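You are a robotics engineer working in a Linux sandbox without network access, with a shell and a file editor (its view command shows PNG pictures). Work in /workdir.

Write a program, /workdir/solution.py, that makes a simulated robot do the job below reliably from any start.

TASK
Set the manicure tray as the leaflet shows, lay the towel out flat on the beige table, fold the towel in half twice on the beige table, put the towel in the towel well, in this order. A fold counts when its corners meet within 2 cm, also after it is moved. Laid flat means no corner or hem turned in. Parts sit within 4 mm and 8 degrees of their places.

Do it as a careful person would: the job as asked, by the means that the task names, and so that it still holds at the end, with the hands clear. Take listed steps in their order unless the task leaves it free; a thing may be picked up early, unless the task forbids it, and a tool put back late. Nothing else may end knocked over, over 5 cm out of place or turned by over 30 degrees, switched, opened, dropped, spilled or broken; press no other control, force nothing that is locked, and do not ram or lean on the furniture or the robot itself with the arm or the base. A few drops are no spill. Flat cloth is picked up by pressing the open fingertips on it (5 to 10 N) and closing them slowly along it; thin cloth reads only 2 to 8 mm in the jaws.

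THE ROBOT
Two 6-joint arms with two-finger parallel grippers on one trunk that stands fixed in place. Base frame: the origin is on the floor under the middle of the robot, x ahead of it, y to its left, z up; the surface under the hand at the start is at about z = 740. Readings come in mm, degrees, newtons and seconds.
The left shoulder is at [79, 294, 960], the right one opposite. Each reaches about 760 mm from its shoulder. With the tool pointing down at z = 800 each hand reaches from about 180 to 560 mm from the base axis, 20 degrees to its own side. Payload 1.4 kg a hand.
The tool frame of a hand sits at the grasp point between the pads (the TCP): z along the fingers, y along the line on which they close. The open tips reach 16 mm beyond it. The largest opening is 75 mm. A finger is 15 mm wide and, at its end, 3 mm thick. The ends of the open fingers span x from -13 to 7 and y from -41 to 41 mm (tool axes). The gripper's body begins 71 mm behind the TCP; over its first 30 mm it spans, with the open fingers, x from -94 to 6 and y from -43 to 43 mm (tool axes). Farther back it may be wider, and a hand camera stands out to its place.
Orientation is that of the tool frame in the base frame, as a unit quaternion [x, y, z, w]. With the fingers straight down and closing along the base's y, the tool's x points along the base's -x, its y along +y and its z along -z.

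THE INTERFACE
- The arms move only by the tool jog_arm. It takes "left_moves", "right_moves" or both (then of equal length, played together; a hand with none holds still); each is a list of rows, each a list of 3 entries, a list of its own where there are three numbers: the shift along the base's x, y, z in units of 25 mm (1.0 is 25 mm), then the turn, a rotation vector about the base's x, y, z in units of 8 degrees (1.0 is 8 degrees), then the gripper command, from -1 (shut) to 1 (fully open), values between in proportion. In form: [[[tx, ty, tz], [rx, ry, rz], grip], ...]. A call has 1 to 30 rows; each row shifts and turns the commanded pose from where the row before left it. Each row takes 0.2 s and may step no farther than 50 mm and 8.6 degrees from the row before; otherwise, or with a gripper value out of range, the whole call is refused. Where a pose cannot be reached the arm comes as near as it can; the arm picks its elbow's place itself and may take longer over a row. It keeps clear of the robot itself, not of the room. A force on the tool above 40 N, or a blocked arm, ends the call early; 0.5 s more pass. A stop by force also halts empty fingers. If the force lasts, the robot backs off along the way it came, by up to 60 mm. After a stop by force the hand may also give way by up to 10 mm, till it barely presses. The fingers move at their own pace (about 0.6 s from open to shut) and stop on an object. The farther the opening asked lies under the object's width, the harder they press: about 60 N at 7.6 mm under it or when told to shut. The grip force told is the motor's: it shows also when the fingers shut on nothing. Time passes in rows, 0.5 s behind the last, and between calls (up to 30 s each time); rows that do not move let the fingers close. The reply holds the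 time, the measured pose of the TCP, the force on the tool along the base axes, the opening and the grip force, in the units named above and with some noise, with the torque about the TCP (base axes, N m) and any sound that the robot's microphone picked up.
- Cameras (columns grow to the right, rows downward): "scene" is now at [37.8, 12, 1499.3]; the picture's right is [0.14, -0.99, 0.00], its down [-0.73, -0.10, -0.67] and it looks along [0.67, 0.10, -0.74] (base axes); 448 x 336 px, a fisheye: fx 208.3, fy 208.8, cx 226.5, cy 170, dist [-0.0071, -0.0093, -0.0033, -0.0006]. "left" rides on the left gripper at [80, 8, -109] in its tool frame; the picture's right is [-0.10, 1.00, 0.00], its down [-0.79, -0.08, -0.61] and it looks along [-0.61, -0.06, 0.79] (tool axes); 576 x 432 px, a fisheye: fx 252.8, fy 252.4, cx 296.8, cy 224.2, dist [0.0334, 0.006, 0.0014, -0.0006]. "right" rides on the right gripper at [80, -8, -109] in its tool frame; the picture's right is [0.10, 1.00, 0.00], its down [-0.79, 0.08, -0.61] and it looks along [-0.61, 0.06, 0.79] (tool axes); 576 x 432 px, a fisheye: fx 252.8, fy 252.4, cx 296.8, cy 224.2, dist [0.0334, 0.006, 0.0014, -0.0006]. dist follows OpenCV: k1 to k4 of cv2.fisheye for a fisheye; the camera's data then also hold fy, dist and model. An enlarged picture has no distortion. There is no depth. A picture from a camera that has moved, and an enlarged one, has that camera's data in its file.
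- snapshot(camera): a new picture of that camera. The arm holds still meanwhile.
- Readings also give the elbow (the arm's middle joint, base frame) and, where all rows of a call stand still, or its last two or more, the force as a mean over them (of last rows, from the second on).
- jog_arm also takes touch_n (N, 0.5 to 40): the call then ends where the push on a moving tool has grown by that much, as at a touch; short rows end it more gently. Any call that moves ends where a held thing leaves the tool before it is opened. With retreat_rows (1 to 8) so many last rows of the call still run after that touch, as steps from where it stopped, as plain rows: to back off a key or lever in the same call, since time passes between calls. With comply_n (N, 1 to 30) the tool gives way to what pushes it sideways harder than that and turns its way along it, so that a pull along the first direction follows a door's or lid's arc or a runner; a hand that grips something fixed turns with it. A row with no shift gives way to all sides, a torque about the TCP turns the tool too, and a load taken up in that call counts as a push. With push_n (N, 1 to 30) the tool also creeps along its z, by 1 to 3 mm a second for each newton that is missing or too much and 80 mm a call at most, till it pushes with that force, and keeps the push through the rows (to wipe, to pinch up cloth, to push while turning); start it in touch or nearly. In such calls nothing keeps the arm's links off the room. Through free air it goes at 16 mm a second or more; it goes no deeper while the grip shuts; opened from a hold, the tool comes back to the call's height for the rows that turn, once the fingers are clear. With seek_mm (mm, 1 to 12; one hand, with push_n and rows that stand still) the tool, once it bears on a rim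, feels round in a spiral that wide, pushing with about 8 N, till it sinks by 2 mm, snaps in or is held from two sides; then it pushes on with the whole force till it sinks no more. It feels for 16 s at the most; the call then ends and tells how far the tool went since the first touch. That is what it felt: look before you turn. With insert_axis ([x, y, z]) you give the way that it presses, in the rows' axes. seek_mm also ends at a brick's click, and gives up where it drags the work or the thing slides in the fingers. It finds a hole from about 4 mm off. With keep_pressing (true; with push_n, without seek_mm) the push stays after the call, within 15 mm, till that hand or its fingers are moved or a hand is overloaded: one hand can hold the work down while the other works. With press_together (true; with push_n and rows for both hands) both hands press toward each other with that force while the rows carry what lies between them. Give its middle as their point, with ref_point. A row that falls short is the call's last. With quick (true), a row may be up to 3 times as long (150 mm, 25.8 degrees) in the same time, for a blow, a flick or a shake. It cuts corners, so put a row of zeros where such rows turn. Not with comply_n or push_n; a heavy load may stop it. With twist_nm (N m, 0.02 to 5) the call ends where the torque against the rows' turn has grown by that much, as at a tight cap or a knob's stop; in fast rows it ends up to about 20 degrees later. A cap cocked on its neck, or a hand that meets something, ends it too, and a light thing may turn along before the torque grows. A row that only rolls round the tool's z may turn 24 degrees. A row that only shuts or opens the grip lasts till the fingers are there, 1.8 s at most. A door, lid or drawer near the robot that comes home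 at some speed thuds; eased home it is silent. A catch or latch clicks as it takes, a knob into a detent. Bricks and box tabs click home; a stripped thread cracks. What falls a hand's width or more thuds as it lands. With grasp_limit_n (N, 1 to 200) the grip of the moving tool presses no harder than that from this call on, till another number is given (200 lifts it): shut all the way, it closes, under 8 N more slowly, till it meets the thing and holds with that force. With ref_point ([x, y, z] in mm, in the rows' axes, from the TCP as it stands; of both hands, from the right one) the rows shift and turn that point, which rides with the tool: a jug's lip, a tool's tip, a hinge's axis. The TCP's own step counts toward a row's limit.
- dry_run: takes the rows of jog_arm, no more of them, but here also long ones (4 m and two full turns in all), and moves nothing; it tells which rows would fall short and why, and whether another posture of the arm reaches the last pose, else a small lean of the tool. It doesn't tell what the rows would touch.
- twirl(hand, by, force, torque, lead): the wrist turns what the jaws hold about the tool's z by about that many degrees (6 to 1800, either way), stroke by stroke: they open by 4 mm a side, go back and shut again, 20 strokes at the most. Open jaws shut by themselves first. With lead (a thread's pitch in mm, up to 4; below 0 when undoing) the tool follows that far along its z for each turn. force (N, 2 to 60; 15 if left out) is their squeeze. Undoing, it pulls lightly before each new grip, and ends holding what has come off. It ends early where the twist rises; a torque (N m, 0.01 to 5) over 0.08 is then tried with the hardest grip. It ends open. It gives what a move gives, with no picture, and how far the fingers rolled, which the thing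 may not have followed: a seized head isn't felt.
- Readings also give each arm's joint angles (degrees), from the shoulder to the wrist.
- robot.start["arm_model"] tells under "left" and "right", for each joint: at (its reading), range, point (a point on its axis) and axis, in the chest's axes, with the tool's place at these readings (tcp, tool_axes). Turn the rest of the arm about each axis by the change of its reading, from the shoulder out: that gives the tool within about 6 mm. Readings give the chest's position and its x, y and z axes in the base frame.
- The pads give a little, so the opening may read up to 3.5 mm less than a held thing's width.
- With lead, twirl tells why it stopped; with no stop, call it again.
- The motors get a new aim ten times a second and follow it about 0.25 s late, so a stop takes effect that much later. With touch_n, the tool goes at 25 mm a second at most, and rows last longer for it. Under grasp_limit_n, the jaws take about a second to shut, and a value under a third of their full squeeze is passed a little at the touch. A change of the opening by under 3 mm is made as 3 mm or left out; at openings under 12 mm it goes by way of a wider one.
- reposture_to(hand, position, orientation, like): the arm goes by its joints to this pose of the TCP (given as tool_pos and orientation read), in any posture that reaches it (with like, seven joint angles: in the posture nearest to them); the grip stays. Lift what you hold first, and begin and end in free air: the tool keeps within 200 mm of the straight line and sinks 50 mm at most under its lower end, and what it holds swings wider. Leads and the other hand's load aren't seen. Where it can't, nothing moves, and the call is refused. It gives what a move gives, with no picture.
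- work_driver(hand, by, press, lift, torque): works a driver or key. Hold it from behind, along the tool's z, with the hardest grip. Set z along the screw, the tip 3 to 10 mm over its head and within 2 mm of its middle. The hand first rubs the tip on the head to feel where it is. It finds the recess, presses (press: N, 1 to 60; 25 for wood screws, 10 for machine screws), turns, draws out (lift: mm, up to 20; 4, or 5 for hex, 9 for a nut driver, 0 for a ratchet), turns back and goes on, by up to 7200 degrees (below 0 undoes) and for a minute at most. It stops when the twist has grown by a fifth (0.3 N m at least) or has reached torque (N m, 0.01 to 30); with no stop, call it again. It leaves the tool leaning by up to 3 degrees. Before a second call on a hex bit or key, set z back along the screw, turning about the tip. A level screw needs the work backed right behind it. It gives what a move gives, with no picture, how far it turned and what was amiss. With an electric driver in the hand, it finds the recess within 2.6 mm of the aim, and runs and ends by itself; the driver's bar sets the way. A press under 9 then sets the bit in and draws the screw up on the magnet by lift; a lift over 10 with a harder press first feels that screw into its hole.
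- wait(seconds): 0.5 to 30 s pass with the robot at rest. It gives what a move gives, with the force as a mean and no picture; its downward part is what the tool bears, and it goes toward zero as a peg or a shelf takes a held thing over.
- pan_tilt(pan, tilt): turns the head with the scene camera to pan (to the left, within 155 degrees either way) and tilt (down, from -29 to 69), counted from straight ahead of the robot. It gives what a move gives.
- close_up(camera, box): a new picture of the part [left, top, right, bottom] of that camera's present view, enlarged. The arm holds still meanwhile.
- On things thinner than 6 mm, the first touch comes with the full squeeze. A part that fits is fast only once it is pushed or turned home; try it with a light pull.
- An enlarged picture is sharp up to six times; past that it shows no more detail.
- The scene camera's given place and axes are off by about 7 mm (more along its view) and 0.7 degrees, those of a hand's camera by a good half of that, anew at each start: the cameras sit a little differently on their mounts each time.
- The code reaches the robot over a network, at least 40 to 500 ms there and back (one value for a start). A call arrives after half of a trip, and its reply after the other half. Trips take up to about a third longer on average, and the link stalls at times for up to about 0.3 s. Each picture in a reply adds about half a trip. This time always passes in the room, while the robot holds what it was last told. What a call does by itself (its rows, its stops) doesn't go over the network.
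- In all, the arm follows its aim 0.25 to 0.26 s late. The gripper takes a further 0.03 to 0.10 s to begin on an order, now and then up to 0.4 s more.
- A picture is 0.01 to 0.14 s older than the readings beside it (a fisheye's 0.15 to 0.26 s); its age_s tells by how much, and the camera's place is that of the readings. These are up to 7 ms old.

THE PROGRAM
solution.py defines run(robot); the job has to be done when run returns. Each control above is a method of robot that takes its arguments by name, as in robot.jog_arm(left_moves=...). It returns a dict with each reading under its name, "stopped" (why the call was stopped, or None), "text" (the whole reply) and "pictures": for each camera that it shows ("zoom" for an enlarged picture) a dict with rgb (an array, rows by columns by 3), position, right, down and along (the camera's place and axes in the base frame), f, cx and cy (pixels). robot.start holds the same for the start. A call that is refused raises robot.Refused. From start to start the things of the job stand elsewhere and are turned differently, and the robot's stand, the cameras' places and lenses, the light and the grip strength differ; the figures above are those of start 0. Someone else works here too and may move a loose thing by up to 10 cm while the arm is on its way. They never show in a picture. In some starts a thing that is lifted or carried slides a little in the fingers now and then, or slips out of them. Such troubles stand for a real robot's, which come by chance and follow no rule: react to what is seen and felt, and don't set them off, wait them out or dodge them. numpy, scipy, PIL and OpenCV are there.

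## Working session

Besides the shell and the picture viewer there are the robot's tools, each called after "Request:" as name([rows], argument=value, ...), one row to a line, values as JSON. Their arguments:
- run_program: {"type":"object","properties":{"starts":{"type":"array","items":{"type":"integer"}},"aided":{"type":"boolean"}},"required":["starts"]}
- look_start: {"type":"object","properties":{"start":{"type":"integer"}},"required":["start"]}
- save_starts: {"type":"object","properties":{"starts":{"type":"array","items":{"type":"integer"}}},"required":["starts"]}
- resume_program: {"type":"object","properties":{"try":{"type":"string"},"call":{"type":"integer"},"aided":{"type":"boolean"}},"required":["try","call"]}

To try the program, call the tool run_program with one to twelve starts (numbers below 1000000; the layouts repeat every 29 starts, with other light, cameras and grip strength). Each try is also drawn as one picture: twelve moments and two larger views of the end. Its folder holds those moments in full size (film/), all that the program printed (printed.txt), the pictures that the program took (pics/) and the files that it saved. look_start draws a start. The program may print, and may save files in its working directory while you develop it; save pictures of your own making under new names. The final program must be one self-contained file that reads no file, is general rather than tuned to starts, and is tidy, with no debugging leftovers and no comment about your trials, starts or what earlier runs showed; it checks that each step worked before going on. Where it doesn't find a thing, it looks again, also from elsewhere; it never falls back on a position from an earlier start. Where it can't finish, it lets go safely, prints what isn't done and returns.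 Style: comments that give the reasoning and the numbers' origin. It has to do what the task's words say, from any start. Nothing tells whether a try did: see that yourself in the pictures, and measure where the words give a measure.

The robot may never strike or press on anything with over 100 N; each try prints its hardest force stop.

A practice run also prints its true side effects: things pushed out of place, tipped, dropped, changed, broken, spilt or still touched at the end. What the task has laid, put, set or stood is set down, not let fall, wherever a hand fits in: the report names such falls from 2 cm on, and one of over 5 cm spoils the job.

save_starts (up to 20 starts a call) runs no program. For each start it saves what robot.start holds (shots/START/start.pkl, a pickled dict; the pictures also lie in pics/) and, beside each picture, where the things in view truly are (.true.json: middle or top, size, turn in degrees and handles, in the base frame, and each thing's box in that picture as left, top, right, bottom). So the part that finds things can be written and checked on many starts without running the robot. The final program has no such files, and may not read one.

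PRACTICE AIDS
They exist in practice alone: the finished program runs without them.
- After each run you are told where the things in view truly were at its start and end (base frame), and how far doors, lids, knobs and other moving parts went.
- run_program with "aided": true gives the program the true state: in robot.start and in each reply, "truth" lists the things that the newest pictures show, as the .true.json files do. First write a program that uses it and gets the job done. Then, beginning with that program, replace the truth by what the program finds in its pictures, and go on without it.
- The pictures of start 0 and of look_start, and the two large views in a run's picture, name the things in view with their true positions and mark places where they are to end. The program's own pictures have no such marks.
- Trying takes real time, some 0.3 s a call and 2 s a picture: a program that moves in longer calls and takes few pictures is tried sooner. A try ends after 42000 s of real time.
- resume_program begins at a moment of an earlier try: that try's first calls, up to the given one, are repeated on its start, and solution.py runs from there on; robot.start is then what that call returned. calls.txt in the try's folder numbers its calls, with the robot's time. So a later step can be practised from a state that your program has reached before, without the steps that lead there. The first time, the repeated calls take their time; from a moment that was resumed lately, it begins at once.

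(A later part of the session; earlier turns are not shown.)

```bash
cd /workdir && sed -n 1,280p src/j_set.py
```

```text
ORDER = ("lotion", "cleanser", "block", "file", "cup", "jar", "pot", "pusher")      # the leaflet's steps 2 to 5, two parts each
PAD = np.array([-2.0, 0.0, 4.0])                # where a part's axis crosses the pads (tool axes)
PART_GRIP = 22.0                                # newtons that hold the heaviest bottle firmly and don't harm plastic
# Where to feel for a hole, in mm along and across the camera's sight: a picture tells least along it.
# The holes' play and chamfers take up 2.5 mm either way.
PECKS = ((0, 0), (3.5, 0), (-3.5, 0), (0, 0), (7, 0), (-7, 0), (2, 3), (-2, -3), (-2, 3), (2, -3), (10, 0), (-10, 0))


class Grasps:
    """The ways to hold a shape, as tool poses in its own axes, by kind and by turn.

    The pads close across its axis, the hand leaning from it by some angle. The turns
    of one kind look alike, so it may be taken with one of them and set down with another."""

    def __init__(self, shape):
        self.turns = np.arange(0, 360, 15 if shape.depth is None else 90 if shape.depth == 1 else 180)
        leans = (-135, -120, -105, -90, -75, -55, -45, -30, -15, 0, 15, 30, 42, 52, 62, 75, 90, 105, 120, 135)
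        side, lean, height = combinations((0, 90) if len(self.turns) == 2 else (0,), leans, shape.grips)
        self.R = rz(side[:, None] + self.turns) @ (ry(-lean) @ DOWN_TOOL)[:, None]
        self.p = height[:, None, None] * UP - self.R @ PAD
        self.width = 2 * np.where(side, *shape.half)
        # The hand backs off till its tips are past the end or the side, and a little more.
        cos, sin = np.abs(np.cos(np.radians(lean))) + 1e-6, np.abs(np.sin(np.radians(lean))) + 1e-6
        to_end = np.where(np.abs(lean) < 90, shape.height - height, height)
        self.back = np.maximum(np.minimum(to_end / cos, (shape.half[0] + 8 * cos) / sin) + 32, 48)
        # With a lean of 15 degrees the camera sees both the part's foot and the tray well.
        self.cost = np.minimum(0.008 * (lean - 15) ** 2, 45) + 0.25 * side + 0.1 * np.abs(height - shape.height / 2)


class Move:
    """A planned way to take a part: the tool's pose, the part's width in the jaws and their opening
    round it, how far the hand backs off, and where the part is to go."""

    def __init__(self, cost, arm=None, part=None, pose=None, width=0.0, opening=0.0, back=0.0, goal=None):
        self.cost, self.arm, self.part, self.pose, self.goal = cost, arm, part, pose, goal
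        self.width, self.opening, self.back = width, opening, back

    def hover(self):
        return self.pose[0] - self.back * self.pose[1][:, 2], self.pose[1]


class Setting:
    """Puts the parts in their holes."""

    def __init__(self, rig):
        self.rig, self.room, self.finder = rig, rig.room, Finder(rig)
        self.home = rig.tray                    # where the tray stood at first
        self.held = None                        # the part in the hand, in the tool's axes
        self.failures = dict.fromkeys(ORDER, 0)
        self.sure = set()                       # the parts that a hand has seen standing in their holes
        self.unclear = None                     # a part that the hand's camera did not make out where it was thought to be

    def hole(self, name, tray=None):
        R, p = tray or tray_pose(self.rig.tray)
        return Thing(SHAPES[name], p + R @ at(HOLES[name], TRAY_FLOOR), R)

    def is_set(self, name):
        part = self.finder.parts.get(name)
        return name in self.sure or (bool(part) and np.linalg.norm(part.p - self.hole(name).p) < 6 and part.tilt < 8)

    def filled(self):
        return [name for name in ORDER if self.is_set(name)]

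    def follow_tray(self):
        """Looks whether the tray has been moved; what stands in it has then gone along."""
        rig, filled = self.rig, self.filled()
        rig.overview()
        fit = fit_tray(rig.close_view(rig.tray_corners()), rig.tray, filled)
        place = tray_place(fit if fit.count > 130 and fit.share > 0.45 else rig.find_tray(filled))
        if (np.abs(wrap(place - rig.tray)) > [3.0, 3.0, 1.0]).any():
            rig.set_tray(place)
            for name in filled:
                self.finder.note(name, self.hole(name))

    def rate(self, arm, name, foot, p, R, opening, back, most, spare):
        """Tool poses round a part whose foot is there, raised by up to most mm till the tips clear what is under them, and their costs.

        They must keep spare mm off things, and spare degrees off the joints' limits."""
        tips = p[:, None] + np.transpose(combinations([-9, 6], np.r_[-1, -0.6, 0.6, 1] * (opening / 2 + 3), [TIP])) @ np.swapaxes(R, 1, 2)
        rise = np.maximum((self.room.floor(tips, 2.0) + 1.5 - tips[..., 2]).max(1), 0)
        p, cost, away = p + rise[:, None] * UP, 1.5 * rise + 999 * (rise > most + 3 - spare), back[:, None] * R[..., 2]
        sight_line = foot + 25 * UP + np.linspace(0.15, 0.6, 4)[:, None, None] * (p + R @ arm.mount[0] - foot)
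        for other in set(ORDER) & set(self.room.solids) - {name}:
            cost += 15 * (self.room.solids[other].distance(sight_line) < 5).any(0)
        for k, point in enumerate((p, p - away / 2, p - away, p + 45 * UP)):
            joints = arm.inverse(point, R)
            cost[arm.margin(joints) < spare] = 999
            some = cost < 300
            if some.any():
                gaps, shapes = self.room.gaps_to_things(arm, joints[some], opening, (name,) + LOW_THINGS)
                gaps = np.minimum(gaps, gaps_between(shapes, self.room.other_arm(arm)))
                low = (shapes[0][0][..., 2] - shapes[1] - self.room.floor(shapes[0][0], 2.0)).min(1)
                cost[some] += (strain(arm, joints[some]) + 0.12 * np.clip(18 - gaps, 0, None) ** 2) * (1, 0.3, 0.3, 0.3)[k]
                cost[some] += 999 * ((gaps < spare) | (low < spare - 2))
        return p, cost

    def rate_grasps(self, arm, name, part, room, most, spare):
        grasps = Grasps(part.shape)
        if 0 < part.tilt < 8:
            # What leans in a holder is straightened by the jaws; held aslant it would jam there.
            part = Thing(part.shape, part.at(HOLE_DEPTH / 2) - HOLE_DEPTH / 2 * UP, rot(np.cross(part.R[:, 2], UP)) @ part.R)
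        p, R = part.p + grasps.p @ part.R.T, part.R @ grasps.R
        p, cost = self.rate(arm, name, part.p, p.reshape(-1, 3), R.reshape(-1, 3, 3), grasps.width.max() + 2 * room,
                            np.repeat(grasps.back, len(grasps.turns)), most, spare)
        return p.reshape(grasps.p.shape), R, cost.reshape(grasps.p.shape[:2])

    def plan(self, name, part, goal, arms, spare, stay=0.1):
        """The best way for one of these arms to take the part so that it can also set it down at goal.

        stay is the cost of each degree that the arm has to turn for it."""
        shape, best = part.shape, Move(300.0)
        grasps, parts = Grasps(shape), [part]
        # After each failure other grasps get a chance.
        liking = grasps.cost + np.random.default_rng(self.failures[name]).uniform(0, 12 * self.failures[name], len(grasps.cost))
        if shape.depth is None:
            across = unit(np.cross(part.R[:, 2], -UP if part.tilt > 8 else [1, 0, 0]))
            parts = [Thing(shape, part.p, np.c_[np.cross(across, part.R[:, 2]), across, part.R[:, 2]])]
        elif shape.depth == 1 and part.tilt > 45:
            parts.append(Thing(shape, part.at(shape.height), part.R @ rx(180)))
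        for arm in arms:
            setting = liking + self.rate_grasps(arm, name, goal, 5.0, 6.0 if goal.tilt < 45 else 14.0, spare)[2].min(1) + 20 * (arm.hand == "left")
            for part, room in ((part, room) for part in parts for room in (9.0, 5.0) if setting.min() + 4 * (9 - room) < best.cost):
                p, R, cost = self.rate_grasps(arm, name, part, room, 14.0 if shape.half[1] < 8 else 8.0, spare)
                hover = arm.inverse(p - grasps.back[:, None, None] * R[..., 2], R)
                cost += setting[:, None] + 4 * (9 - room) + np.minimum(stay * np.abs(hover - arm.joints()).max(-1), 60)
                k = np.unravel_index(cost.argmin(), cost.shape)
                if cost[k] < best.cost:
                    best = Move(cost[k], arm, part, (p[k], R[k]), grasps.width[k[0]], 2 * (shape.half[0] + room), grasps.back[k[0]], goal)
        return best

    def stops(self, name):
        """Places in the empty towel well where a part can be stood, or laid, to be taken anew."""
        shape, (R, p) = SHAPES[name], tray_pose(self.rig.tray)
        spots = [p + R @ at(WELL_CENTRE + [u, 0], TRAY_FLOOR) for u in (-45, 45)]
        stood = [Thing(shape, spot, rz(turn)) for spot in spots for turn in (0, 45)[:1 + (shape.depth == 1)] if shape.half.min() > 10]
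        middle = p + R @ at(WELL_CENTRE, TRAY_FLOOR + shape.half[1])
        return stood + [Thing(shape, middle - axes[:, 2] * shape.height / 2, axes) for axes in rz(np.arange(0, 360, 45)) @ ry(90) @ rz(90)]

    def choose(self, name, spare):
        """The best next move for a part: into its hole, or else to a stop from where it can go there."""
        part, hole, arms = self.finder.parts[name], self.hole(name), list(self.rig.arms.values())[::-1]
        best = self.plan(name, part, hole, arms, spare)
        least = best.cost if best.arm else 500.0
        for stop in self.stops(name):
            # Setting down and taking anew is a risk of its own, the more so for a part that lies.
            detour = 80 + 50 * (stop.tilt > 45) + 100 * (part.shape.half[1] < 8)
            first = self.plan(name, part, stop, arms, spare) if detour < least else best
            if first.arm and first.cost + detour < least:
                second = self.plan(name, stop, hole, arms, spare + 1.5)
                if second.arm and first.cost + detour + second.cost < least:
                    least, best = first.cost + detour + second.cost, first
        return best

    def look_again(self, arm, name, sight):
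        """Refits the part and its neighbours from the hand, which makes up for the arm's own errors there."""
        finder, part = self.finder, self.finder.parts[name]
        for other, neighbour in list(finder.parts.items()):
            if neighbour and other != name and not self.is_set(other) and np.linalg.norm(neighbour.middle - part.middle) < 110:
                found = finder.rested(neighbour, [sight])
                finder.note(other, found if found.quality > SEEN else neighbour)
        close = [finder.closer(arm, sight, part)]
        found = finder.rested(part, close)
        if found.quality < SEEN:
            around = finder.best_of([part], [sight], shifts(*[np.arange(-20, 21, 4)] * 2), 2.5, spread(np.eye(3), (10, 10, 4), 10), 1)
            found = max(found, finder.rested(around, close), key=lambda thing: thing.quality)
        if found.quality > SEEN - 0.1:
            finder.note(name, found)
        elif part is not self.unclear:
            # If the head still finds it there, it has not been moved, and this view is just a poor one.
            self.unclear = part
            raise Trouble("the %s is no longer there" % name)
        return finder.parts[name]

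    def pick(self, name, move):
        """Takes the part and lifts it; returns the move as it was made."""
        arm, shape = move.arm, SHAPES[name]
        for _ in range(3):
            hover = arm.inverse(*move.hover())
            wide = next((mm for mm in (75.0, 55.0) if mm > move.opening and self.room.gaps(arm, [hover], mm)[0] > 10), move.opening)
            self.room.travel(arm, hover, wide, then=[arm.inverse(*move.pose)])
            arm.jaws(wide)
            sight = self.finder.hand_sight(arm)
            move = self.plan(name, self.look_again(arm, name, sight), move.goal, [arm], 0.0, stay=3.0)
            if not move.arm:
                raise Trouble("the hand cannot get at the %s" % name)
            if (np.array(pose_gap(arm.pose(), move.hover())) < (15, 10)).all():
                break
        else:
            raise Trouble("the %s looks different from each side" % name)
        p, R = move.pose
        arm.through([move.hover()], opening=move.opening, still=2)
        arm.through([(p - (move.back - 12) * R[:, 2], R)], step=10.0)
        arm.settle(p - (move.back - 12) * R[:, 2], R, mm=1.2, tries=3)
        arm.through([(p - 5 * R[:, 2], R)], step=8.0)
        arm.settle(p, R, mm=1.0, tries=3)
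        if move.part.tilt > 80 and shape.half[1] < 8:
            self.lower(arm, p - 4 * UP, R)
        width = arm.jaws(0, rows=6, grasp_limit_n=PART_GRIP)
        if not max(EMPTY, 0.5 * move.width) < width < move.width + 4:
            self.release(arm, move.opening, move.back)
            raise Trouble("the jaws did not close on the %s" % name)
        # Closing has moved the part into the plane between the pads.
        p, R = arm.pose()
        axes, middle = R.T @ move.part.R, (move.part.middle - p) @ R * [1, 0, 1]
        axes = rot(np.cross(axes[:, 2], unit(axes[:, 2] * [1, 0, 1]))) @ axes
        if name == "block":
            # The foam is squeezed all along.
            axes, shape = axes @ rz(90 * (abs(axes[1, 0]) > 0.7)), block_shape(width / 25)
        self.hold(arm, Thing(shape, middle - axes[:, 2] * shape.height / 2, axes))
        self.finder.note(name, None)
        self.sure.discard(name)
        if move.part.tilt < 20 and self.room.floor(move.part.p, 0.0) > move.part.p[2] + 9:
            self.draw_out(name, move, sight)
        arm.through([(p + 45 * UP, R)], step=7.0, still=2)
        return move

    def draw_out(self, name, move, sight):
        """Lifts a part out of its holder or hole. The board is so light that a little friction takes it along:
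        so the part goes up in a spiral, which frees it from each wall in turn, and the board is looked at afterwards."""
        arm, (p, R), prior = move.arm, move.arm.pose(), spread(np.eye(3), (6, 6, 0.1), (0.1, 0.1, 2))
        spiral = [(p + rz(90 * k) @ [1.5, 0, 2 * k], rz(2.5 * math.sin(k)) @ R) for k in range(1, 14)]
        arm.through(spiral + [(p + 38 * UP, R)], step=5.0, still=2)
        before = self.finder.board.fitted([sight], prior, (8, 5, 3, 2))
        after = before.fitted([self.finder.hand_sight(arm)], prior, (8, 5, 3, 2))
        if before.quality > 0.2 and after.quality < 0.4 * before.quality:
            arm.through([(p, R)], step=4.0, still=2)
            self.release(arm, move.opening, move.back)
            self.finder.note(name, move.part)
            raise Trouble("the %s is stuck in its holder" % name)

    def hold(self, arm, held):
        radius = np.linalg.norm(held.shape.half) if held.shape.depth else held.shape.half[0]
        self.held = held
        arm.load = np.array([np.r_[held.at(z), radius + 1] for z in np.linspace(0.6 * radius, held.shape.height - 0.6 * radius, 6)])

    def see_held(self, arm):
        """Measures how the part sits in the fingers; returns the wide sight.

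        It can only have slid along itself and swung about the pads. As one view leaves much open,
        a pose far from the last one is believed only if it fits clearly better."""
        if arm.opening < EMPTY:
            self.held, arm.load = None, np.zeros((0, 4))
            raise Trouble("the part has slipped out of the hand")
        (p, R), held, sight = arm.pose(), self.held, self.finder.hand_sight(arm)
        part, pad = Thing(held.shape, p + R @ held.p, R @ held.R), p + R @ PAD
        self.finder.hide_behind_others(sight, part)
        prior = spread(np.c_[np.cross(R[:, 1], part.R[:, 2]), R[:, 1], part.R[:, 2]], (1.5, 1, 4), (1, 3, 1))
        other = max((Thing(part.shape, pad + swing @ (part.at(slide) - pad), swing @ part.R).fitted([sight], prior / 4, (5, 3, 2))
                     for swing in R @ ry(np.arange(-40, 41, 10)) @ R.T for slide in range(-32, 17, 8)), key=lambda thing: thing.quality * thing.support)
        close = [self.finder.closer(arm, sight, part)]
        found = part.fitted(close, prior, (3, 2, 1.5, 1.5))
        if pose_gap((other.middle, other.R), (found.middle, found.R))[0] > 6:
            close = [self.finder.closer(arm, sight, other)]
        other = other.fitted(close, prior / 4, (3, 2, 1.5, 1.5))
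        if other.quality > max(1.1 * found.quality + 0.03, SEEN - 0.05) and other.support > 1.15 * found.support:
            found = other
        if found.quality > SEEN - 0.1:
            self.hold(arm, Thing(part.shape, (found.p - p) @ R, R.T @ found.R))
        return sight

    def tool_for(self, goal, turn):
        R = goal.R @ rz(turn) @ self.held.R.T
        return goal.p - R @ self.held.p, R

    def release(self, arm, opening, back):
        self.held, arm.load = None, np.zeros((0, 4))
        arm.jaws(opening, rows=4, grasp_limit_n=200)
        p, R = arm.pose()
        arm.through([(p - back * R[:, 2], R)], step=9.0, still=2)

    def aim(self, name, move, goal, stay):
        """The tool's pose that sets the held part at goal, and how many mm short of it the fingertips would touch."""
        arm, turns = move.arm, Grasps(goal.shape).turns
        load, arm.load = arm.load, np.zeros((0, 4))
        p, R = self.tool_for(goal, turns)
        raised, cost = self.rate(arm, name, goal.p, p, R, move.width + 10, np.full(len(turns), move.back), 7.0 if goal.tilt < 5 else 15.0, 0.0)
        turning = np.abs(arm.inverse(p + 30 * UP, R) - arm.joints()).max(1)
        k, arm.load = (cost + np.minimum(stay * turning, 60)).argmin(), load
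```

```bash
cd /workdir && sed -n 280,540p src/j_set.py; cat src/z_main.py
```

```text
        k, arm.load = (cost + np.minimum(stay * turning, 60)).argmin(), load
        if cost[k] > 300:
            raise NoWay("the %s cannot be set down as it is held" % name)
        return p[k], R[k], raised[k, 2] - p[k, 2]

    def put(self, name, move, goal):
        """Brings the held part to goal, its hole or a stop, and lets go there."""
        arm, in_hole = move.arm, np.linalg.norm(goal.p - self.hole(name).p) < 1
        self.see_held(arm)
        p, R, short = self.aim(name, move, goal, 0.05)
        for count, peck in enumerate(PECKS):
            for _ in range(3):
                if (np.array(pose_gap(arm.pose(), (p + 30 * UP, R))) > (45, 12)).any():
                    self.room.travel(arm, arm.inverse(p + 45 * UP, R), step=25.0, then=[arm.inverse(p, R)])
                arm.through([(p + (HOLE_DEPTH + 12) * UP, R)], step=8.0, still=3)
                sight, before = self.see_held(arm), (p, R)
                goal = self.hole(name, self.see_tray(sight, name)) if in_hole else goal
                p, R, short = self.aim(name, move, goal, 2.0)
                if (np.array(pose_gap(before, (p, R))) < (5, 3)).all():
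                    break
            ahead = unit((goal.p - sight.view.p)[:2])
            shift = at(peck[0] * ahead + peck[1] * left_of(ahead), 0)
            # Foam clings to a rim instead of sliding off it. Other wide parts are tipped in only after misses.
            tipped = in_hole and goal.shape.half[1] > 10 and (count % 3 < 2 if name == "block" else count % 3 == 2)
            if tipped and self.tip_in(arm, name, goal, p, R):
                shift, firmly = np.zeros(3), True
            else:
                arm.through([(p + shift + (HOLE_DEPTH + 5) * UP, R)], step=4.0)
                arm.settle(p + shift + (HOLE_DEPTH + 4) * UP, R, mm=0.7)
                firmly = False
            # The first stage ends 8 mm under the rim, so a miss presses with a few newtons only.
            for height, slack in ((max(HOLE_DEPTH - 8, short), 4.0), (short or -1, 5.5)):
                left, pressed = self.lower(arm, p + shift + height * UP, R)
                firmly |= pressed
                if left > slack:
                    break
            else:
                # Under a push the tool also gets there if the part, standing on the rim, slides or swings in the fingers.
                if firmly:
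                    self.see_held(arm)
                here, axes = arm.pose()
                if np.linalg.norm(here + axes @ self.held.p - goal.p - short * UP) < 9 + np.linalg.norm(shift):
                    return self.leave(name, move, goal, in_hole)
            arm.through([(arm.pose()[0] + 22 * UP, R)], step=8.0)
        arm.through([(p + 45 * UP, R)], step=8.0)
        raise NoWay("the %s does not go down into its place" % name)

    def tip_in(self, arm, name, goal, p, R):
        """Tips the part so that one edge of its foot dips into the hole, slides that edge to the wall and rights
        the part against it, which finds the hole from 5 mm off. Tells whether there was room for that."""
        inward = unit(np.cross(R[:, 1], UP) * (np.cross(R[:, 1], UP) @ R[:, 0]))
        for side in (inward, -inward):
            edge, way = goal.p + goal.shape.half[0] * side, []
            for degrees, along, depth in ((18, -6, -12), (18, -6, -4), (18, -6, 5), (18, 4, 5.5), (0, 3, 7)):
                turn = rot(np.cross(UP, side) * math.radians(degrees))
                way.append((edge + along * side + (HOLE_DEPTH - depth) * UP + turn @ (p - edge), turn @ R))
            joints = arm.inverse(*map(np.array, zip(*way)))
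            if arm.margin(joints).min() > 2 and self.room.gaps(arm, joints, arm.opening, LOW_THINGS).min() > 4 and allowed({arm: joints}):
                arm.through(way[:2], step=6.0)
                arm.settle(*way[1], mm=0.8)
                arm.through(way[2:], step=2.5, turn=3.0)
                return True
        return False

    def leave(self, name, move, goal, in_hole):
        """Lets go, and looks whether the part stands in its hole."""
        arm, finder = move.arm, self.finder
        self.release(arm, move.width + 10, move.back)
        finder.note(name, goal)
        if in_hole and finder.footed(goal, [finder.closer(arm, finder.hand_sight(arm), goal)]).quality > SEEN - 0.1:
            self.sure.add(name)

    def see_tray(self, sight, name):
        """The tray's axes and origin as this hand sees them, or else the head, if the hand sees too little."""
        rig, filled = self.rig, self.filled() + [name]
        fit = fit_tray(sight.view, rig.tray, filled, near=True)
        if fit.count >= 60 and fit.share >= 0.45:
            return sight.view.R @ fit.R, sight.view.p + sight.view.R @ fit.t
        rig.overview()
        if fit_tray(rig.close_view(rig.tray_corners()), rig.tray, filled, near=True).count < 100:
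            raise Trouble("the tray is not where it was")
        return tray_pose(rig.tray)

    def lower(self, arm, p, R):
        """Lowers the tool to this pose. If it stays short, it pushes a little and wiggles, so that a part slips
        off the hole's chamfer. Tells by how much it stays short in the end, and whether it pushed."""
        way, pressed = arm.commands(arm.solve(line([arm.pose(), (p, R)], 3.0))), False
        drive({arm: (way + way[-1:], [arm.grip] * (len(way) + 1))})
        wiggle = [(p + rz(90 * k) @ [2, 0, 0], rz(4 * math.sin(2 * k)) @ R) for k in range(6)] + [(p, R)]
        for newtons, poses in ((1.5, []), (2.5, wiggle), (4, [])):
            if arm.pose()[0][2] - p[2] > 3:
                run = (arm.commands(arm.solve(poses), arm.inverse(p, R)) if poses else []) + way[-1:] * 2
                drive({arm: ([q + arm.pressing([0, 0, -newtons]) for q in run], [arm.grip] * len(run))})
                pressed = True
        return arm.pose()[0][2] - p[2], pressed

    def recover(self, name, move):
        """After a mishap with the part still in the hand: tries its hole once more, as the tray may have
        been moved, and else sets it down in the well or where it came from."""
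        arm = move.arm
        with contextlib.suppress(Trouble):
            p, R = arm.pose()
            arm.through([(p + 30 * UP, R)], step=8.0)
        with contextlib.suppress(Trouble):
            self.rig.rest_both()
            self.follow_tray()
        stops = self.stops(name)
        for goal in [self.hole(name)] + (stops + [move.part] if SHAPES[name].half[1] > 8 else [move.part] + stops):
            with contextlib.suppress(Trouble):
                if self.held:
                    return self.put(name, move, goal)
        # However it sits in the fingers, it can at least be lowered till it touches the well's floor.
        for lean in (15, 30, 0, 45):
            with contextlib.suppress(Trouble):
                if self.held:
                    R = tool_R(arm.heading(stops[-1].middle), lean)
                    lowest = (np.vstack([self.held.corners(), [-9, 0, TIP], [6, 0, TIP]]) @ R[2]).min()
                    p = at(stops[-1].middle - R @ self.held.middle, TABLE_Z + TRAY_FLOOR + 2 - lowest)
                    self.room.travel(arm, arm.inverse(p + 45 * UP, R))
                    self.lower(arm, p, R)
                    self.release(arm, 75.0, 60.0)

    def advance(self, names):
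        """Moves the first of these parts that a hand can get at; one that is hemmed in waits for its neighbours."""
        for name, spare in ((name, spare) for name in names for spare in (3.0, 0.7)):
            move = self.choose(name, spare) if self.finder.parts[name] else Move(300.0)
            if move.arm:
                break
        else:
            # They may lie otherwise than they seem to, so they are looked for anew.
            print("Tray: no hand can get at the", ", ".join(names))
            for name in names:
                self.failures[name] += 2
                self.finder.note(name, None)
            return
        try:
            move = self.pick(name, move)
            self.put(name, move, move.goal)
        except Trouble as trouble:
            print("Tray:", trouble)
            self.failures[name] += 1
            if self.held:
                self.recover(name, move)

    def inspect(self, name):
        """A part's hole, and the part fitted in it, as the nearer hand sees them from above."""
        hole, finder = self.hole(name), self.finder
        for arm in sorted(self.rig.arms.values(), key=lambda arm: abs(hole.p[1] - 300 * SIDE[arm.hand])):
            with contextlib.suppress(Trouble):
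                self.rig.rest_both()
                sight = finder.look_down_on(arm, hole.p)
                hole = self.hole(name, self.see_tray(sight, name))
                part = finder.footed(hole, [finder.closer(arm, sight, hole)])
                if part.quality > SEEN - 0.15:
                    return hole, part
        return hole, None

    def check_set(self):
        """Looks whether the parts that were seen in their holes are still there; a hand looks for those that the head doesn't make out."""
        head = self.finder.head_sight(np.vstack([self.hole(name).corners() for name in ORDER]))
        for name in [name for name in ORDER if name in self.sure]:
            if self.finder.footed(self.hole(name), [head]).quality < SEEN - 0.05 and not self.inspect(name)[1]:
                self.sure.discard(name)
                self.finder.note(name, None)

    def stand_file_up(self):
        """The thin file may fall over in its slot by 5 degrees, which takes its middle 4 mm off; a push to within
        3 mm of upright makes it stand again. Tells whether it stands upright in the end."""
        aim = 0.0
        for count in range(5):
            hole, part = self.inspect("file")
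            lean = (part.at(100) - hole.at(100)) @ hole.R[:, 1] if part else 0.0
            if abs(lean) < 4.5 or count == 4:
                return bool(part) and abs(lean) < 4.5
            # The side to which it has fallen after a push tells which way the finger is off.
            out, aim = np.sign(lean) * hole.R[:, 1], aim - 2.0 * np.sign(lean) * (count > 0)
            with contextlib.suppress(Trouble):
                # Its foot stays at the far wall, 0.8 mm off the middle.
                self.push(hole.at(100) + 1.2 * out + aim * hole.R[:, 1], out, 0.0, ("file",), count)

    def make_room(self):
        """The towel is 260 mm wide and the hands need 60 mm on either side. If there is less between the tray and the
        wall, the tray is slid to the right: by 33 mm from its first place at the most, and not up to other things."""
        rig = self.rig
        # Setting the parts shifts it by a few mm; if it lies farther off, someone else has put it there.
        home = self.home if np.linalg.norm((self.home - rig.tray)[:2]) < 25 else rig.tray
        others = [solid for name, solid in self.room.solids.items() if name not in ORDER + ("tray",)]
        for count in range(3):
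            corners = rig.tray_corners()
            rim = np.linspace(corners, np.roll(corners, 1, 0), 30).reshape(-1, 3) - 18 * UP
            free = max((mm for mm in range(150) if all(solid.distance(rim - [0, mm / k, 0]).min() > 5 for solid in others for k in (1, 2))), default=0)
            # A push may go 15 mm farther than meant, so it is made in two parts.
            length = min(free, 20, rig.tray[1] - home[1] + 33, corners[:, 1].max() + 400 - rig.side)
            if length < 10:
                return
            # The finger pushes on the well's wall, as nearly in line with the tray's middle as may be.
            R, p = tray_pose(rig.tray)
            way, start = -R[1, :2], np.array([0.0, -5.0])
            wall = start + way * np.min((WELL_HALF + np.sign(way) * (WELL_CENTRE - start)) / (np.abs(way) + 1e-9))
            with contextlib.suppress(Trouble):
                self.push(p + R @ at(wall, TRAY_TOP - 10), np.array([0.0, 1.0, 0.0]), length, ("tray",), count)
            rig.rest_both()
            with contextlib.suppress(Trouble):
                self.follow_tray()

    def push(self, point, out, length, skip, count):
        """Brings a shut fingertip to a point 10 mm under the top of a face that looks toward out, and length mm farther.

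        count varies the hand's posture from one attempt to the next."""
        z, u, v = combinations(np.arange(-10, TIP + 1, 2), *[np.linspace(0, 1, 7)] * 2)
        finger = np.c_[7.5 - u * (15 + 0.8 * (TIP - z)), (2 * v - 1) * (3 + 0.4 * (TIP - z)), z - TIP]
        turn, pitch, roll = combinations(range(-40, 41, 20), range(0, 61, 15), range(-90, 91, 30))
        self.rig.rest_both()
        choices = []
        for arm in self.rig.arms.values():
            R = tool_R(arm.heading(point) + turn, pitch) @ rz(roll)
            own = finger @ np.swapaxes(R, 1, 2)
            reach = np.where((own[..., 2] < 10) & (np.abs(own @ np.cross(out, UP)) < 8), -own @ out, 0).max(1)
            p = point + reach[:, None] * out - R @ [-1.5, 0, TIP]
            cost = 0.2 * (pitch + np.abs(turn)) + reach + np.random.default_rng(count).uniform(0, 10 * count, len(p))
            for shift, moved in ((0 * UP, skip), (20 * out, skip), (20 * out + 40 * UP, skip), (-length * out, ORDER + skip)):
                joints = arm.inverse(p + shift, R)
                cost += strain(arm, joints) + 999 * (arm.margin(joints) < 1) + nearness(self.room.gaps(arm, joints, 0.0, moved))
            choices.append((cost.min(), arm, p[cost.argmin()], R[cost.argmin()]))
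        cost, arm, p, R = min(choices, key=lambda choice: choice[0])
        if cost > 999:
            raise NoWay("no finger gets there")
        end = p - length * out
        self.room.travel(arm, arm.inverse(p + 20 * out + 40 * UP, R), 0.0, then=[arm.inverse(end, R)])
        arm.through([(p + 20 * out, R)], step=8.0)
        arm.settle(p + 18 * out, R, mm=1.2, tries=3)
        arm.through([(end + out, R)], step=2.0)
        arm.settle(end, R, mm=0.8, tries=3)
        arm.through([(end + 4 * out, R)], step=1.0)
        arm.through([(end + 20 * out, R), (end + 20 * out + 40 * UP, R)], step=8.0)

    def set_all(self):
        """Sets the tray; before each part the head checks where the others are. Returns those that are not in their holes."""
        for _ in range(45):
            try:
                self.rig.rest_both()
                with contextlib.suppress(Trouble):
                    self.follow_tray()
                if all(name in self.sure or self.failures[name] >= 8 for name in ORDER):
                    self.check_set()
                names = [name for name in ORDER if name not in self.sure and self.failures[name] < 8]
                if names:
                    self.rig.look_round(self.finder.find_board)
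                    for name in self.finder.survey(names):
                        self.failures[name] += 3
                names = [name for name in names if not self.is_set(name)]
                if not names:
                    break
                self.advance(names)
            except Trouble as trouble:
                print("Tray:", trouble)
            if self.held:
                # Nowhere could it be set down, and from up here it would break.
                break
        return [name for name in ORDER if not self.is_set(name)]


def run(robot):
    rig, undone = Rig(robot), ["setting the tray", "laying the towel flat, folding it and putting it in the well"]
    try:
        rig.calibrate()
        setting = Setting(rig)
        setting.set_all()
        if setting.held:
            raise Trouble("a part cannot be set down anywhere")
        setting.make_room()
        setting.stand_file_up()
        try:
            undone[1:] = [] if Folding(setting).finish() else ["bringing the towel's corners within 2 cm of each other"]
        except Trouble as trouble:
            print("Stopped:", trouble)
        # The work beside the tray may have shaken it, so the parts are looked at once more.
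        upright = setting.stand_file_up()
        rig.rest_both()
        setting.check_set()
        undone[:1] = ["standing the %s in its hole" % name for name in ORDER if not setting.is_set(name) or (name == "file" and not upright)]
    except (Trouble, robot.Refused) as trouble:
        print("Stopped:", trouble)
    with contextlib.suppress(Trouble, robot.Refused):
        rig.rest_both()
    print("Not done: %s." % "; ".join(undone) if undone else "Done.")
```

```bash
cd /workdir && cat src/f_room.py; sed -n 150,290p src/e_arm.py
```

```text
def hand_shape():
    """Spheres (x, y, z, radius; tool axes) over the shut gripper, and how each moves as it opens.

    A finger is a wedge: its back edge slants to x = -94 and it thickens from 3 to 33 mm."""
    spheres = []
    for z, back in ((16, -9), (8, -14), (-1, -21), (-10, -30), (-19, -40), (-28, -52), (-37, -70), (-46, -94), (-57, -94)):
        for x in np.linspace(back, 6, int((6 - back) / 13) + 2):
            spheres += [(x, side * y, z, 0, side) for y in (0, 3 + 0.4 * (16 - z)) for side in (-0.5, 0.5)]
    spheres = [(x, 2 * y, z, r, side) for x, y, z, r, side in spheres]
    spheres += [(x, y, -73, 14, 0) for x in (-82, -56, -30, -6) for y in (-33, -11, 11, 33)]       # rail
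    spheres += [(-44, 0, z, 31, 0) for z in (-100, -130, -160)] + [(-82, 0, -100, 18, 0)]          # motors
    spheres += [(x, 0, -124, 12, 0) for x in (10, 35, 60)] + [(88, y, -120, 17, 0) for y in (-8, 8)]  # camera
    return np.array(spheres, float)


HAND_SHAPE = hand_shape()
LOW_THINGS = ("board", "file holder", "pusher holder", "tray")


def arm_shapes(arm, joints, opening):
    """Spheres over the hand, what it carries and the links, for each set of joint angles.

    The centres come twice: where they truly are, and where the robot reads them to be."""
    own = np.vstack([HAND_SHAPE[:, :3] + HAND_SHAPE[:, 4:] * [0, opening, 0], arm.load[:, :3]])
    both = np.array([joints, np.subtract(joints, arm.fix[:6])])
    p, R, (shoulder, elbow, joint, wrist, outward) = forward(arm.hand, both, links=True)
    links = [wrist + 35 * outward, wrist + 62 * outward, joint, joint + 45 * outward, (shoulder + 2 * elbow) / 3]
    links += [elbow + t * (joint - elbow) for t in (0.0, 0.2, 0.4, 0.6, 0.8)]
    centres = np.concatenate([own @ np.swapaxes(R, -1, -2) + p[..., None, :], np.stack(links, -2)], -2)
    centres[0] = centres[0] @ arm.foot[0].T + arm.foot[1]
    return centres, np.r_[HAND_SHAPE[:, 3], arm.load[:, 3], 36, 36, 44, 36, 44, 52, 48, 44, 42, 42]


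def gaps_to(solids, centres, radii):
    gaps, middles = np.full(len(centres), 999.0), centres[:, :len(HAND_SHAPE)].mean(1)
    for solid in solids:
        # The whole hand lies within 170 mm of its middle; farther things can only meet the links.
        near = solid.distance(middles) < 230
        gaps = np.minimum(gaps, (solid.distance(centres[:, -10:]) - radii[-10:]).min(1))
        if near.any():
            gaps[near] = np.minimum(gaps[near], (solid.distance(centres[near]) - radii).min(1))
    return gaps


def gaps_between(shapes, other):
    """Gaps from many postures of one arm to one of the other, less 10 mm for their sway.

    The robot's self-check keeps a hand some 20 to 30 mm farther off the other arm's links."""
    def coarse(centres, radii):
        # Every fifth of the fingers' points will do for this.
        some = (radii > 0) | (np.arange(len(radii)) % 5 == 0)
        return centres[..., some, :], (radii + np.r_[np.zeros(len(radii) - 10), [16] * 5, [26] * 5])[some]

    (own, radii), (far, far_radii) = coarse(*shapes), coarse(*other)
    apart = [(spatial.distance.cdist(a.reshape(-1, 3), b) - far_radii).min(1) for a, b in zip(own, far)]
    return (np.min(apart, 0).reshape(-1, len(radii)) - radii).min(1) - 10


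def nearness(gaps):
    """Cost of coming near things; under 6 mm it outweighs all else."""
    return 0.04 * np.clip(25 - gaps, 0, None) ** 2 + 1000 * (gaps < 6)


def strain(arm, joints):
    """Cost of coming near the joints' limits."""
    return 0.15 * np.clip(10 - arm.margin(np.asarray(joints)), 0, None) ** 2


class Solid:
    """A box, or a cylinder about its own z, that the arms keep clear of."""

    def __init__(self, centre, R, half, cylinder=False):
        self.centre, self.R, self.half, self.cylinder = np.array(centre, float), R, np.array(half, float), cylinder

    def distance(self, points):
        d = np.abs((points - self.centre) @ self.R)
        if self.cylinder:
            d = np.stack([np.hypot(d[..., 0], d[..., 1]) - self.half[0], d[..., 2] - self.half[2]], -1)
        else:
            d = d - self.half
        return np.linalg.norm(np.maximum(d, 0), axis=-1) + np.minimum(d.max(-1), 0)


def upright_box(low, high):
    return Solid((np.array(low) + high) / 2, np.eye(3), (np.array(high) - low) / 2)


class Room:
    """What stands around the arms, and ways between it."""

    def __init__(self, arms):
        self.arms = arms
        self.solids = {}
        self.caution = 0.0
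        # The robot's own beam, mast and arm feet, as far as its self-check keeps an arm off them.
        self.body = [upright_box([-100, -440, 745], [163, 440, 856]), Solid([10, 0, 1200], np.eye(3), [63, 63, 400], True)]
        self.body += [Solid([60, 300 * side, 920], np.eye(3), [60, 60, 75], True) for side in SIDE.values()]

    @contextlib.contextmanager
    def careful(self, mm):
        """Meanwhile every gap counts as so much less; for ways that the self-check has refused."""
        self.caution = mm
        try:
            yield
        finally:
            self.caution = 0.0

    def floor(self, points, margin):
        """Height of the table, or of the low things on it, under these points; edges count margin mm wider."""
        height = np.full(points.shape[:-1], TABLE_Z)
        for name in LOW_THINGS:
            if name in self.solids:
                solid = self.solids[name]
                own = (points[..., :2] - solid.centre[:2]) @ solid.R[:2, :2]
                height[(np.abs(own) < solid.half[:2] + margin).all(-1)] = solid.centre[2] + solid.half[2]
                if name == "tray":
                    height[(np.abs(own - WELL_CENTRE) < WELL_HALF - margin).all(-1)] = TABLE_Z + TRAY_FLOOR
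        return height

    def other_arm(self, arm):
        centres, radii = arm_shapes(arm.other, [arm.other.joints()], arm.other.opening)
        return centres[:, 0], radii

    def gaps(self, arm, joints, opening, skip=()):
        """For each set of joint angles the least distance to anything, the other arm included."""
        gaps, shapes = self.gaps_to_things(arm, joints, opening, skip)
        return np.minimum(gaps, gaps_between(shapes, self.other_arm(arm)) - self.caution)

    def gaps_to_things(self, arm, joints, opening, skip=()):
        (centres, read), radii = shapes = arm_shapes(arm, joints, opening)
        # The fingertips have to work near the table, so there the gap counts from their
        # own level: it is only asked that the rest of the hand stays higher up.
        slack = np.zeros(len(radii))
        slack[:len(HAND_SHAPE)] = np.clip(HAND_SHAPE[:, 2] + 40, 0, 56) * 0.5
        slack[len(HAND_SHAPE):len(HAND_SHAPE) + len(arm.load)] = 30
        # The self-check goes by the joints' readings, not by their true angles.
        return np.min([(centres[..., 2] - radii + slack).min(1) - TABLE_Z,
                       gaps_to([solid for name, solid in self.solids.items() if name not in skip], centres, radii) - self.caution / 3,
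                       gaps_to(self.body, centres, radii) + 12, gaps_to(self.body, read, radii) - 4 - self.caution], 0), shapes

    def route(self, arm, goal, opening, start=None, skip=(), keep=25.0):
        """Corners in joint space of a short way to goal that keeps so many mm off things.

        The shortest way through a set of likely and random postures is tried leg by leg."""
        start = arm.joints() if start is None else start
        ends = self.gaps(arm, [start, goal], opening, skip)
        ends_p = arm.forward([start, goal])[0]

        def clear(joints):
            away = np.linalg.norm(arm.forward(joints)[0][:, None] - ends_p, axis=2)
            need = np.minimum(keep, (np.minimum(ends, 12.0) - 3.0 + 0.1 * away).min(1))
            return self.gaps(arm, joints, opening, skip) >= need

        def raised(q, mm):
            p, R = arm.forward(q)
            for lean in (0, 15, 30):
                heading = rz(arm.heading(p))
                up = arm.inverse(p + mm * UP, heading @ ry(-lean) @ heading.T @ R)
                if arm.margin(up) > 2:
                    return up
            return q

        if clear(arm.curve([goal], 25.0, start)).all():
            return [goal]
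        rng = np.random.default_rng(0)
        vias = [raised(q, mm) for q in (start, (start + goal) / 2, goal) for mm in (40, 90, 160)]
        vias += [np.array([q[0], -10, -5, -20, 0, q[5]]) for q in (start, goal)]
        vias += [start + (goal - start) * rng.uniform() + rng.normal(0, 0.3 + k / 70, 6) * [20, 20, 20, 25, 20, 40]
                 - [0, 12, 0, 0, 0, 0] for k in range(90)]
        vias += [arm.inverse(p + rng.normal(0, 50, 3) + 50 * UP, R) for p, R in map(arm.forward, (start, goal)) for _ in range(25)]
        vias = np.array(vias)[arm.margin(np.array(vias)) > 2]
        nodes = np.vstack([start, goal, vias[clear(vias)]])
        cost = spatial.distance.squareform(spatial.distance.pdist(nodes * [1, 1, 1, 0.6, 0.6, 0.3]) + 8.0)
        tried = set()
        for _ in range(60):
            before = csgraph.dijkstra(cost, indices=1, return_predecessors=True)[1]
            if before[0] < 0:
                break
            way = [0]
            while way[-1] != 1:
                way.append(before[way[-1]])
            for a, b in zip(way[:-1], way[1:]):
                if (a, b) not in tried and not clear(arm.curve([nodes[b]], 25.0, nodes[a])).all():
                    cost[a, b] = cost[b, a] = 0.0
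                    break
                tried.add((a, b))
            else:
                return list(nodes[way[1:]])
        if keep < 25:
            raise NoWay("no clear way for the %s arm" % arm.hand)
        first, last = (self.way_out(arm, q, opening, skip) for q in (start, goal))
        return first[1:] + self.route(arm, last[-1], opening, first[-1], skip, 12.0) + last[-2::-1]

    def way_out(self, arm, q, opening, skip):
        """Small steps out of a tight place, each to where the arm is freest."""
        rng, way, gap = np.random.default_rng(0), [q], self.gaps(arm, [q], opening, skip)[0]
        for _ in range(14):
            tries = np.array([t for t in way[-1] + rng.normal(0, 1, (60, 6)) * [1.2, 1.5, 2, 3, 3, 4] if arm.margin(t) > 0] or way[-1:])
            gaps = self.gaps(arm, tries, opening, skip)
            if gap > 50 or gaps.max() <= gap:
                break
            way, gap = way + [tries[gaps.argmax()]], gaps.max()
        return way

    def travel(self, arm, goal, opening=None, step=35.0, skip=(), then=()):
        """Goes to goal on a way that the self-check passes, as it must the joint angles that then follow."""
        for caution in (0.0, 12.0, 30.0):
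            with self.careful(caution):
                corners = self.route(arm, goal, max(arm.opening, opening or 0.0), skip=skip)
            if allowed({arm: arm.curve(corners, step) + list(then)}):
                return arm.swing(corners, opening, step)
        raise NoWay("the %s arm would meet the robot itself" % arm.hand)

    def resume(self, reply):
        """A stop of either arm leaves both commands unknown; gives the present pose as a new one."""
        self.command, self.lead = self._read_pose(reply), np.zeros(6)
        try:
            reply = self.robot.reposture_to(hand=self.hand, position=self.command[0].tolist(),
                                            orientation=list(reply[self.hand + "_orientation"]),
                                            like=list(reply[self.hand + "_joint angles"]))
        except self.robot.Refused:
            pass
        self.read(reply)

    @property
    def lean(self):
        """Which way each joint's play is taken up, from -1 to 1."""
        return np.clip((self.lag - self.sag) / (0.5 * self.trail), -1, 1)

    def joints(self):
        return corrected_joints(self.q, self.lean, self.fix)

    def forward(self, q):
        p, axes = forward(self.hand, np.asarray(q))
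        return p @ self.foot[0].T + self.foot[1], self.foot[0] @ axes

    def inverse(self, p, axes):
        return inverse(self.hand, (p - self.foot[1]) @ self.foot[0], self.foot[0].T @ axes)

    def pose(self):
        return self.forward(self.joints())

    def heading(self, p):
        return math.degrees(math.atan2(p[1] - 300.0 * SIDE[self.hand], p[0] - 60.0))

    def camera_in_tool(self, fix=None):
        fix = self.fix if fix is None else fix
        return self.mount[0] + fix[23:26], rot(np.radians(fix[26:29])) @ self.mount[1]

    def to_reading(self, q_true, lean=0.0):
        return q_true - (corrected_joints(q_true, lean, self.fix) - q_true)

    def margin(self, q):
        """Degrees left to the nearest joint limit at true joint angles, less for poses out of reach."""
        return joint_margin(q - self.fix[:6])

    def commands(self, joints, start=None):
        """Commands that lead each joint through true angles by most of its friction lag."""
        out, last = [], self.joints() if start is None else start
        for q in joints:
            moving = np.abs(q - last) > 0.04
            self.lead, last = np.where(moving, 0.85 * np.sign(q - last), self.lead), np.where(moving, q, last)
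            trail, sag = friction(q)
            out.append(np.clip(self.to_reading(q, self.lead) + sag + self.lead * trail, JOINT_LOW + [1, 1, 20, 1, 1, 1], JOINT_HIGH - 1))
        return out

    def play(self, joints, opening=None, still=1, **options):
        commands = self.commands(joints)
        commands += commands[-1:] * still
        drive({self: (commands, [self.grip if opening is None else grip_for(opening)] * len(commands))}, **options)

    def solve(self, poses):
        joints = self.inverse(*map(np.array, zip(*poses)))
        if self.margin(joints).min() < -2:
            raise NoWay("a pose on the way is out of reach")
        return list(joints)

    def through(self, poses, step=25.0, turn=6.0, opening=None, still=1, **options):
        """Straight lines from where the tool is through true poses; step is mm a row."""
        self.play(self.solve(line([self.pose()] + list(poses), step, turn)), opening, still, **options)

    def curve(self, corners, step=35.0, start=None):
        """Joint angles on straight lines in joint space, easing in and out."""
        joints, last = [], self.joints() if start is None else start
        for q in corners:
            mm, deg = pose_gap(forward(self.hand, last), forward(self.hand, q))
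            n = int(1.3 * max(mm / step, deg / 7.0, np.abs(q - last).max() / 8.0)) + 1
            joints += [last + (q - last) * (k - 0.08 * math.sin(2 * math.pi * k)) for k in np.arange(1, n + 1) / n]
            last = q
        return joints

    def swing(self, corners, opening=None, step=35.0):
        self.play(self.curve(corners, step), opening)

    def settle(self, p, R, mm=0.8, tries=5):
        """Brings the tool at rest to a true pose in free air, joint by joint."""
        want = self.solve([(p, R)])[0]
        for _ in range(tries):
            far, deg = pose_gap(self.pose(), (p, R))
            if far < mm and deg < 0.6 * mm:
                break
            miss = want - self.joints()
            # A joint that is already pulled the right way needs only the missing
            # angle; one that has to turn back must cross its dead band first.
            pull = (self.lag - self.sag) / self.trail
            there = np.abs(miss) < np.array([0.05, 0.05, 0.06, 0.12, 0.15, 0.25])
            self.lead = np.where(there, 0.7 * pull, np.where(pull * np.sign(miss) > 0.5, pull, 0.7 * np.sign(miss)))
            drive({self: ([self.q + np.where(there, 0.0, miss) + self.sag + self.lead * self.trail] * 2, [self.grip] * 2)})
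        return pose_gap(self.pose(), (p, R))[0]

    def pressing(self, force):
        """How far each joint's command must run ahead to push with this force at the fingertips."""
        q = self.joints()
        p, R = self.forward(q + np.vstack([np.zeros(6), 0.01 * np.eye(6)]))
        tips = p + R[..., 2] * TIP
        torque = (tips[1:] - tips[0]) @ np.asarray(force, float) / math.radians(0.01) / 1000
        return np.degrees(torque / STIFFNESS)

    def jaws(self, opening, rows=2, **options):
        """Sets the opening in mm while the arm holds still."""
        self.grip = grip_for(opening)
        still = [[[0, 0, 0], [0, 0, 0], self.grip]] * rows
        self.read(self.robot.jog_arm(**{self.hand + "_moves": still}, **options))
        return self.opening

    def _placed(self, pic):
        view = View(pic)
        p, R = self.pose()
        mount_p, mount_R = self.camera_in_tool()
        view.p, view.R = p + R @ mount_p, R @ mount_R
        return view

    def look(self):
        """A picture from the hand's camera, with the camera's corrected place."""
        return self._placed(self.robot.snapshot(camera=self.hand)["pictures"][self.hand])

    def look_closely(self, view, points, border=12):
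        """An enlarged picture of the part of a view that holds these points."""
        box = box_around(view, points, border, 96)
        return self._placed(self.robot.close_up(camera=self.hand, box=box)["pictures"]["zoom"])


def box_around(view, points, border, least):
    """A square box inside the picture; least is the side at which enlarging stays sharp."""
    px = view.project(points)
    low, high = px.min(0), px.max(0)
    size = np.array(view.rgb.shape[1::-1], float)
    half = min(max((high - low).max() / 2 + border, least / 2), size.min() / 2 - 1)
    middle = np.clip((low + high) / 2, half, size - half - 1)
    return [int(round(v)) for v in np.r_[middle - half, middle + half]]
```

```bash
cd /workdir && ./sm.sh 070 | cut -c1-260; grep -n "def set_tray" -A22 src/g_rig.py; sed -n 256,270p src/n_towel.py; nproc
```

```text
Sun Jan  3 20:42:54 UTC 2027
== 1 (L1): None turn_over lay_flat first_fold second_fold put_in_well 
DONE|
   gaps first_ 17 second 13 put_in 17
== 4 (L4): None turn_over lay_flat first_fold lay_flat lay_flat lay_flat lay_flat lay_flat turn_over lay_flat first_fold second_fold put_in_well 
Towel: the right hand cannot get at the cloth|  STOP the arm stopped: row 5 (row 5: the arm would meet the robot's body; short by 6.0 mm and 1.0 degrees) [(|Towel: the arm stopped: row 5 (row 5: the arm would meet the robot's body; short by 6.0 mm and 1.0 degr
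   gaps first_ 21 first_ 25 second 15 put_in 14
== 6 (L6): None turn_over lay_flat first_fold second_fold 
TROUBLE no way|
   gaps first_ 14 second 20
== 7 (L7): None turn_over lay_flat smooth first_fold second_fold put_in_well 
DONE|
   gaps first_ 18 second 12 put_in 14
== 9 (L9): None turn_over lay_flat first_fold second_fold put_in_well 
DONE|
   gaps first_ 19 second 12 put_in 13
== 11 (L11): None turn_over lay_flat first_fold second_fold put_in_well 
DONE|
   gaps first_ 14 second 13 put_in 21
== 13 (L13): None turn_over lay_flat first_fold second_fold put_in_well 
DONE|
   gaps first_ 24 second 16 put_in 21
== 15 (L15): None turn_over lay_flat first_fold lay_flat smooth lay_flat smooth first_fold second_fold put_in_well put_in_well put_in_well 
  STOP the arm stopped: stopped in row 14 (left hand): the force on the tool passed its limit at 40 N (the rea|Towel: the arm stopped: stopped in row 14 (left hand): the force on the tool passed its limit at 40 N (the rea|  STOP the arm stopped: stopped in row
   gaps first_ 22 first_ 16 second 15 put_in 16 put_in 22 put_in 32
== 16 (L16): None turn_over lay_flat first_fold second_fold put_in_well 
DONE|
   gaps first_ 16 second 14 put_in 14
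== 23 (L23): None turn_over lay_flat first_fold lay_flat first_fold lay_flat first_fold second_fold 
TROUBLE no way|
   gaps first_ 22 first_ 18 first_ 16 second 10
== 27 (L27): None shift lay_flat smooth smooth lay_flat smooth smooth turn_over draw_corner lay_across turn_over draw_corner lay_across 
Towel: the right hand got no cloth|TROUBLE cap|
   gaps
== 28 (L28): None turn_over lay_flat first_fold second_fold put_in_well 
DONE|
   gaps first_ 8 second 17 put_in 21
154:    def set_tray(self, place):
155-        self.tray = place
156-        R, p = tray_pose(place)
157-        self.room.solids["tray"] = Solid(p, R, np.r_[TRAY_HALF, TRAY_TOP])
158-
159-    def survey_poses(self, hand):
160-        """Varied poses, well above everything, from which the hand camera sees the tray."""
161-        rng, side, found = np.random.default_rng(0), SIDE[hand], []
162-        for _ in range(900):
163-            p = np.array([rng.uniform(230, 480), self.tray[1] + side * rng.uniform(-40, 260), rng.uniform(915, 960)])
164-            heading = math.degrees(math.atan2(p[1] - 300 * side, p[0] - 60))
165-            R = tool_R(heading, rng.uniform(-15, 30), rng.uniform(-20, 20)) @ rz(rng.uniform(-90, 90))
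166-            mount_p, mount_R = self.arms[hand].mount
167-            eye = p + R @ mount_p
168-            seen = (self.tray_corners() - eye) @ R @ mount_R
169-            # In the camera's axes the gripper hides what lies below the picture's middle.
170-            across, down = np.degrees(np.arctan2(seen[:, :2], seen[:, 2:])).T
171-            if (joint_margin(inverse(hand, p, R)) > 6 and eye[2] > 960 and max(eye[1], p[1], (p - R @ TCP_FROM_WRIST)[1]) < 300 and np.abs(across).max() < 62
172-                    and down.min() > -52 and down.mean() < -8):
173-                found.append(inverse(hand, p, R))
174-        found = [q for q, gap in zip(found, self.room.gaps(self.arms[hand], found, 75.0) if found else ()) if gap > 35]
175-        if len(found) < 12:
176-            raise Trouble("the tray cannot be seen from the %s hand" % hand)
        """How far the top layer's edge lies behind the outermost one, beside a corner of the folded towel.

        Its shadow ends in the innermost rise of light; with none in sight, the edges are flush."""
        u, v = ((outline.points - corner) @ np.c_[along, outward]).T
        places, depths = np.arange(18.0, 46.0), np.arange(-3, 34, 0.5)
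        edge = np.array([v[np.abs(u - mm) < 1.5].max() for mm in places])
        points = corner + places[:, None, None] * along + (edge[:, None] - depths)[..., None] * outward
        light = cv2.remap(log_colour(self.plan.rgb).mean(-1), self.plan.to_px(points).astype(np.float32), None, cv2.INTER_LINEAR)
        rise = 2 * ndimage.gaussian_filter1d(light.mean(0), 2, order=1)
        edges = depths[(rise == ndimage.maximum_filter1d(rise, 5)) & (rise > 0.03) & (depths > 2.5)]
        # It lies about 8.5 mm higher, and so seems to lean away from the head, which is 750 mm up. Its blur adds 1.7 mm.
        return max(edges, default=0.0) + 8.5 * (corner - HEAD) @ outward / 750 - 1.7

    def is_flat(self, outline):
        sizes = np.sort(outline.rectangle()[2])
2
```

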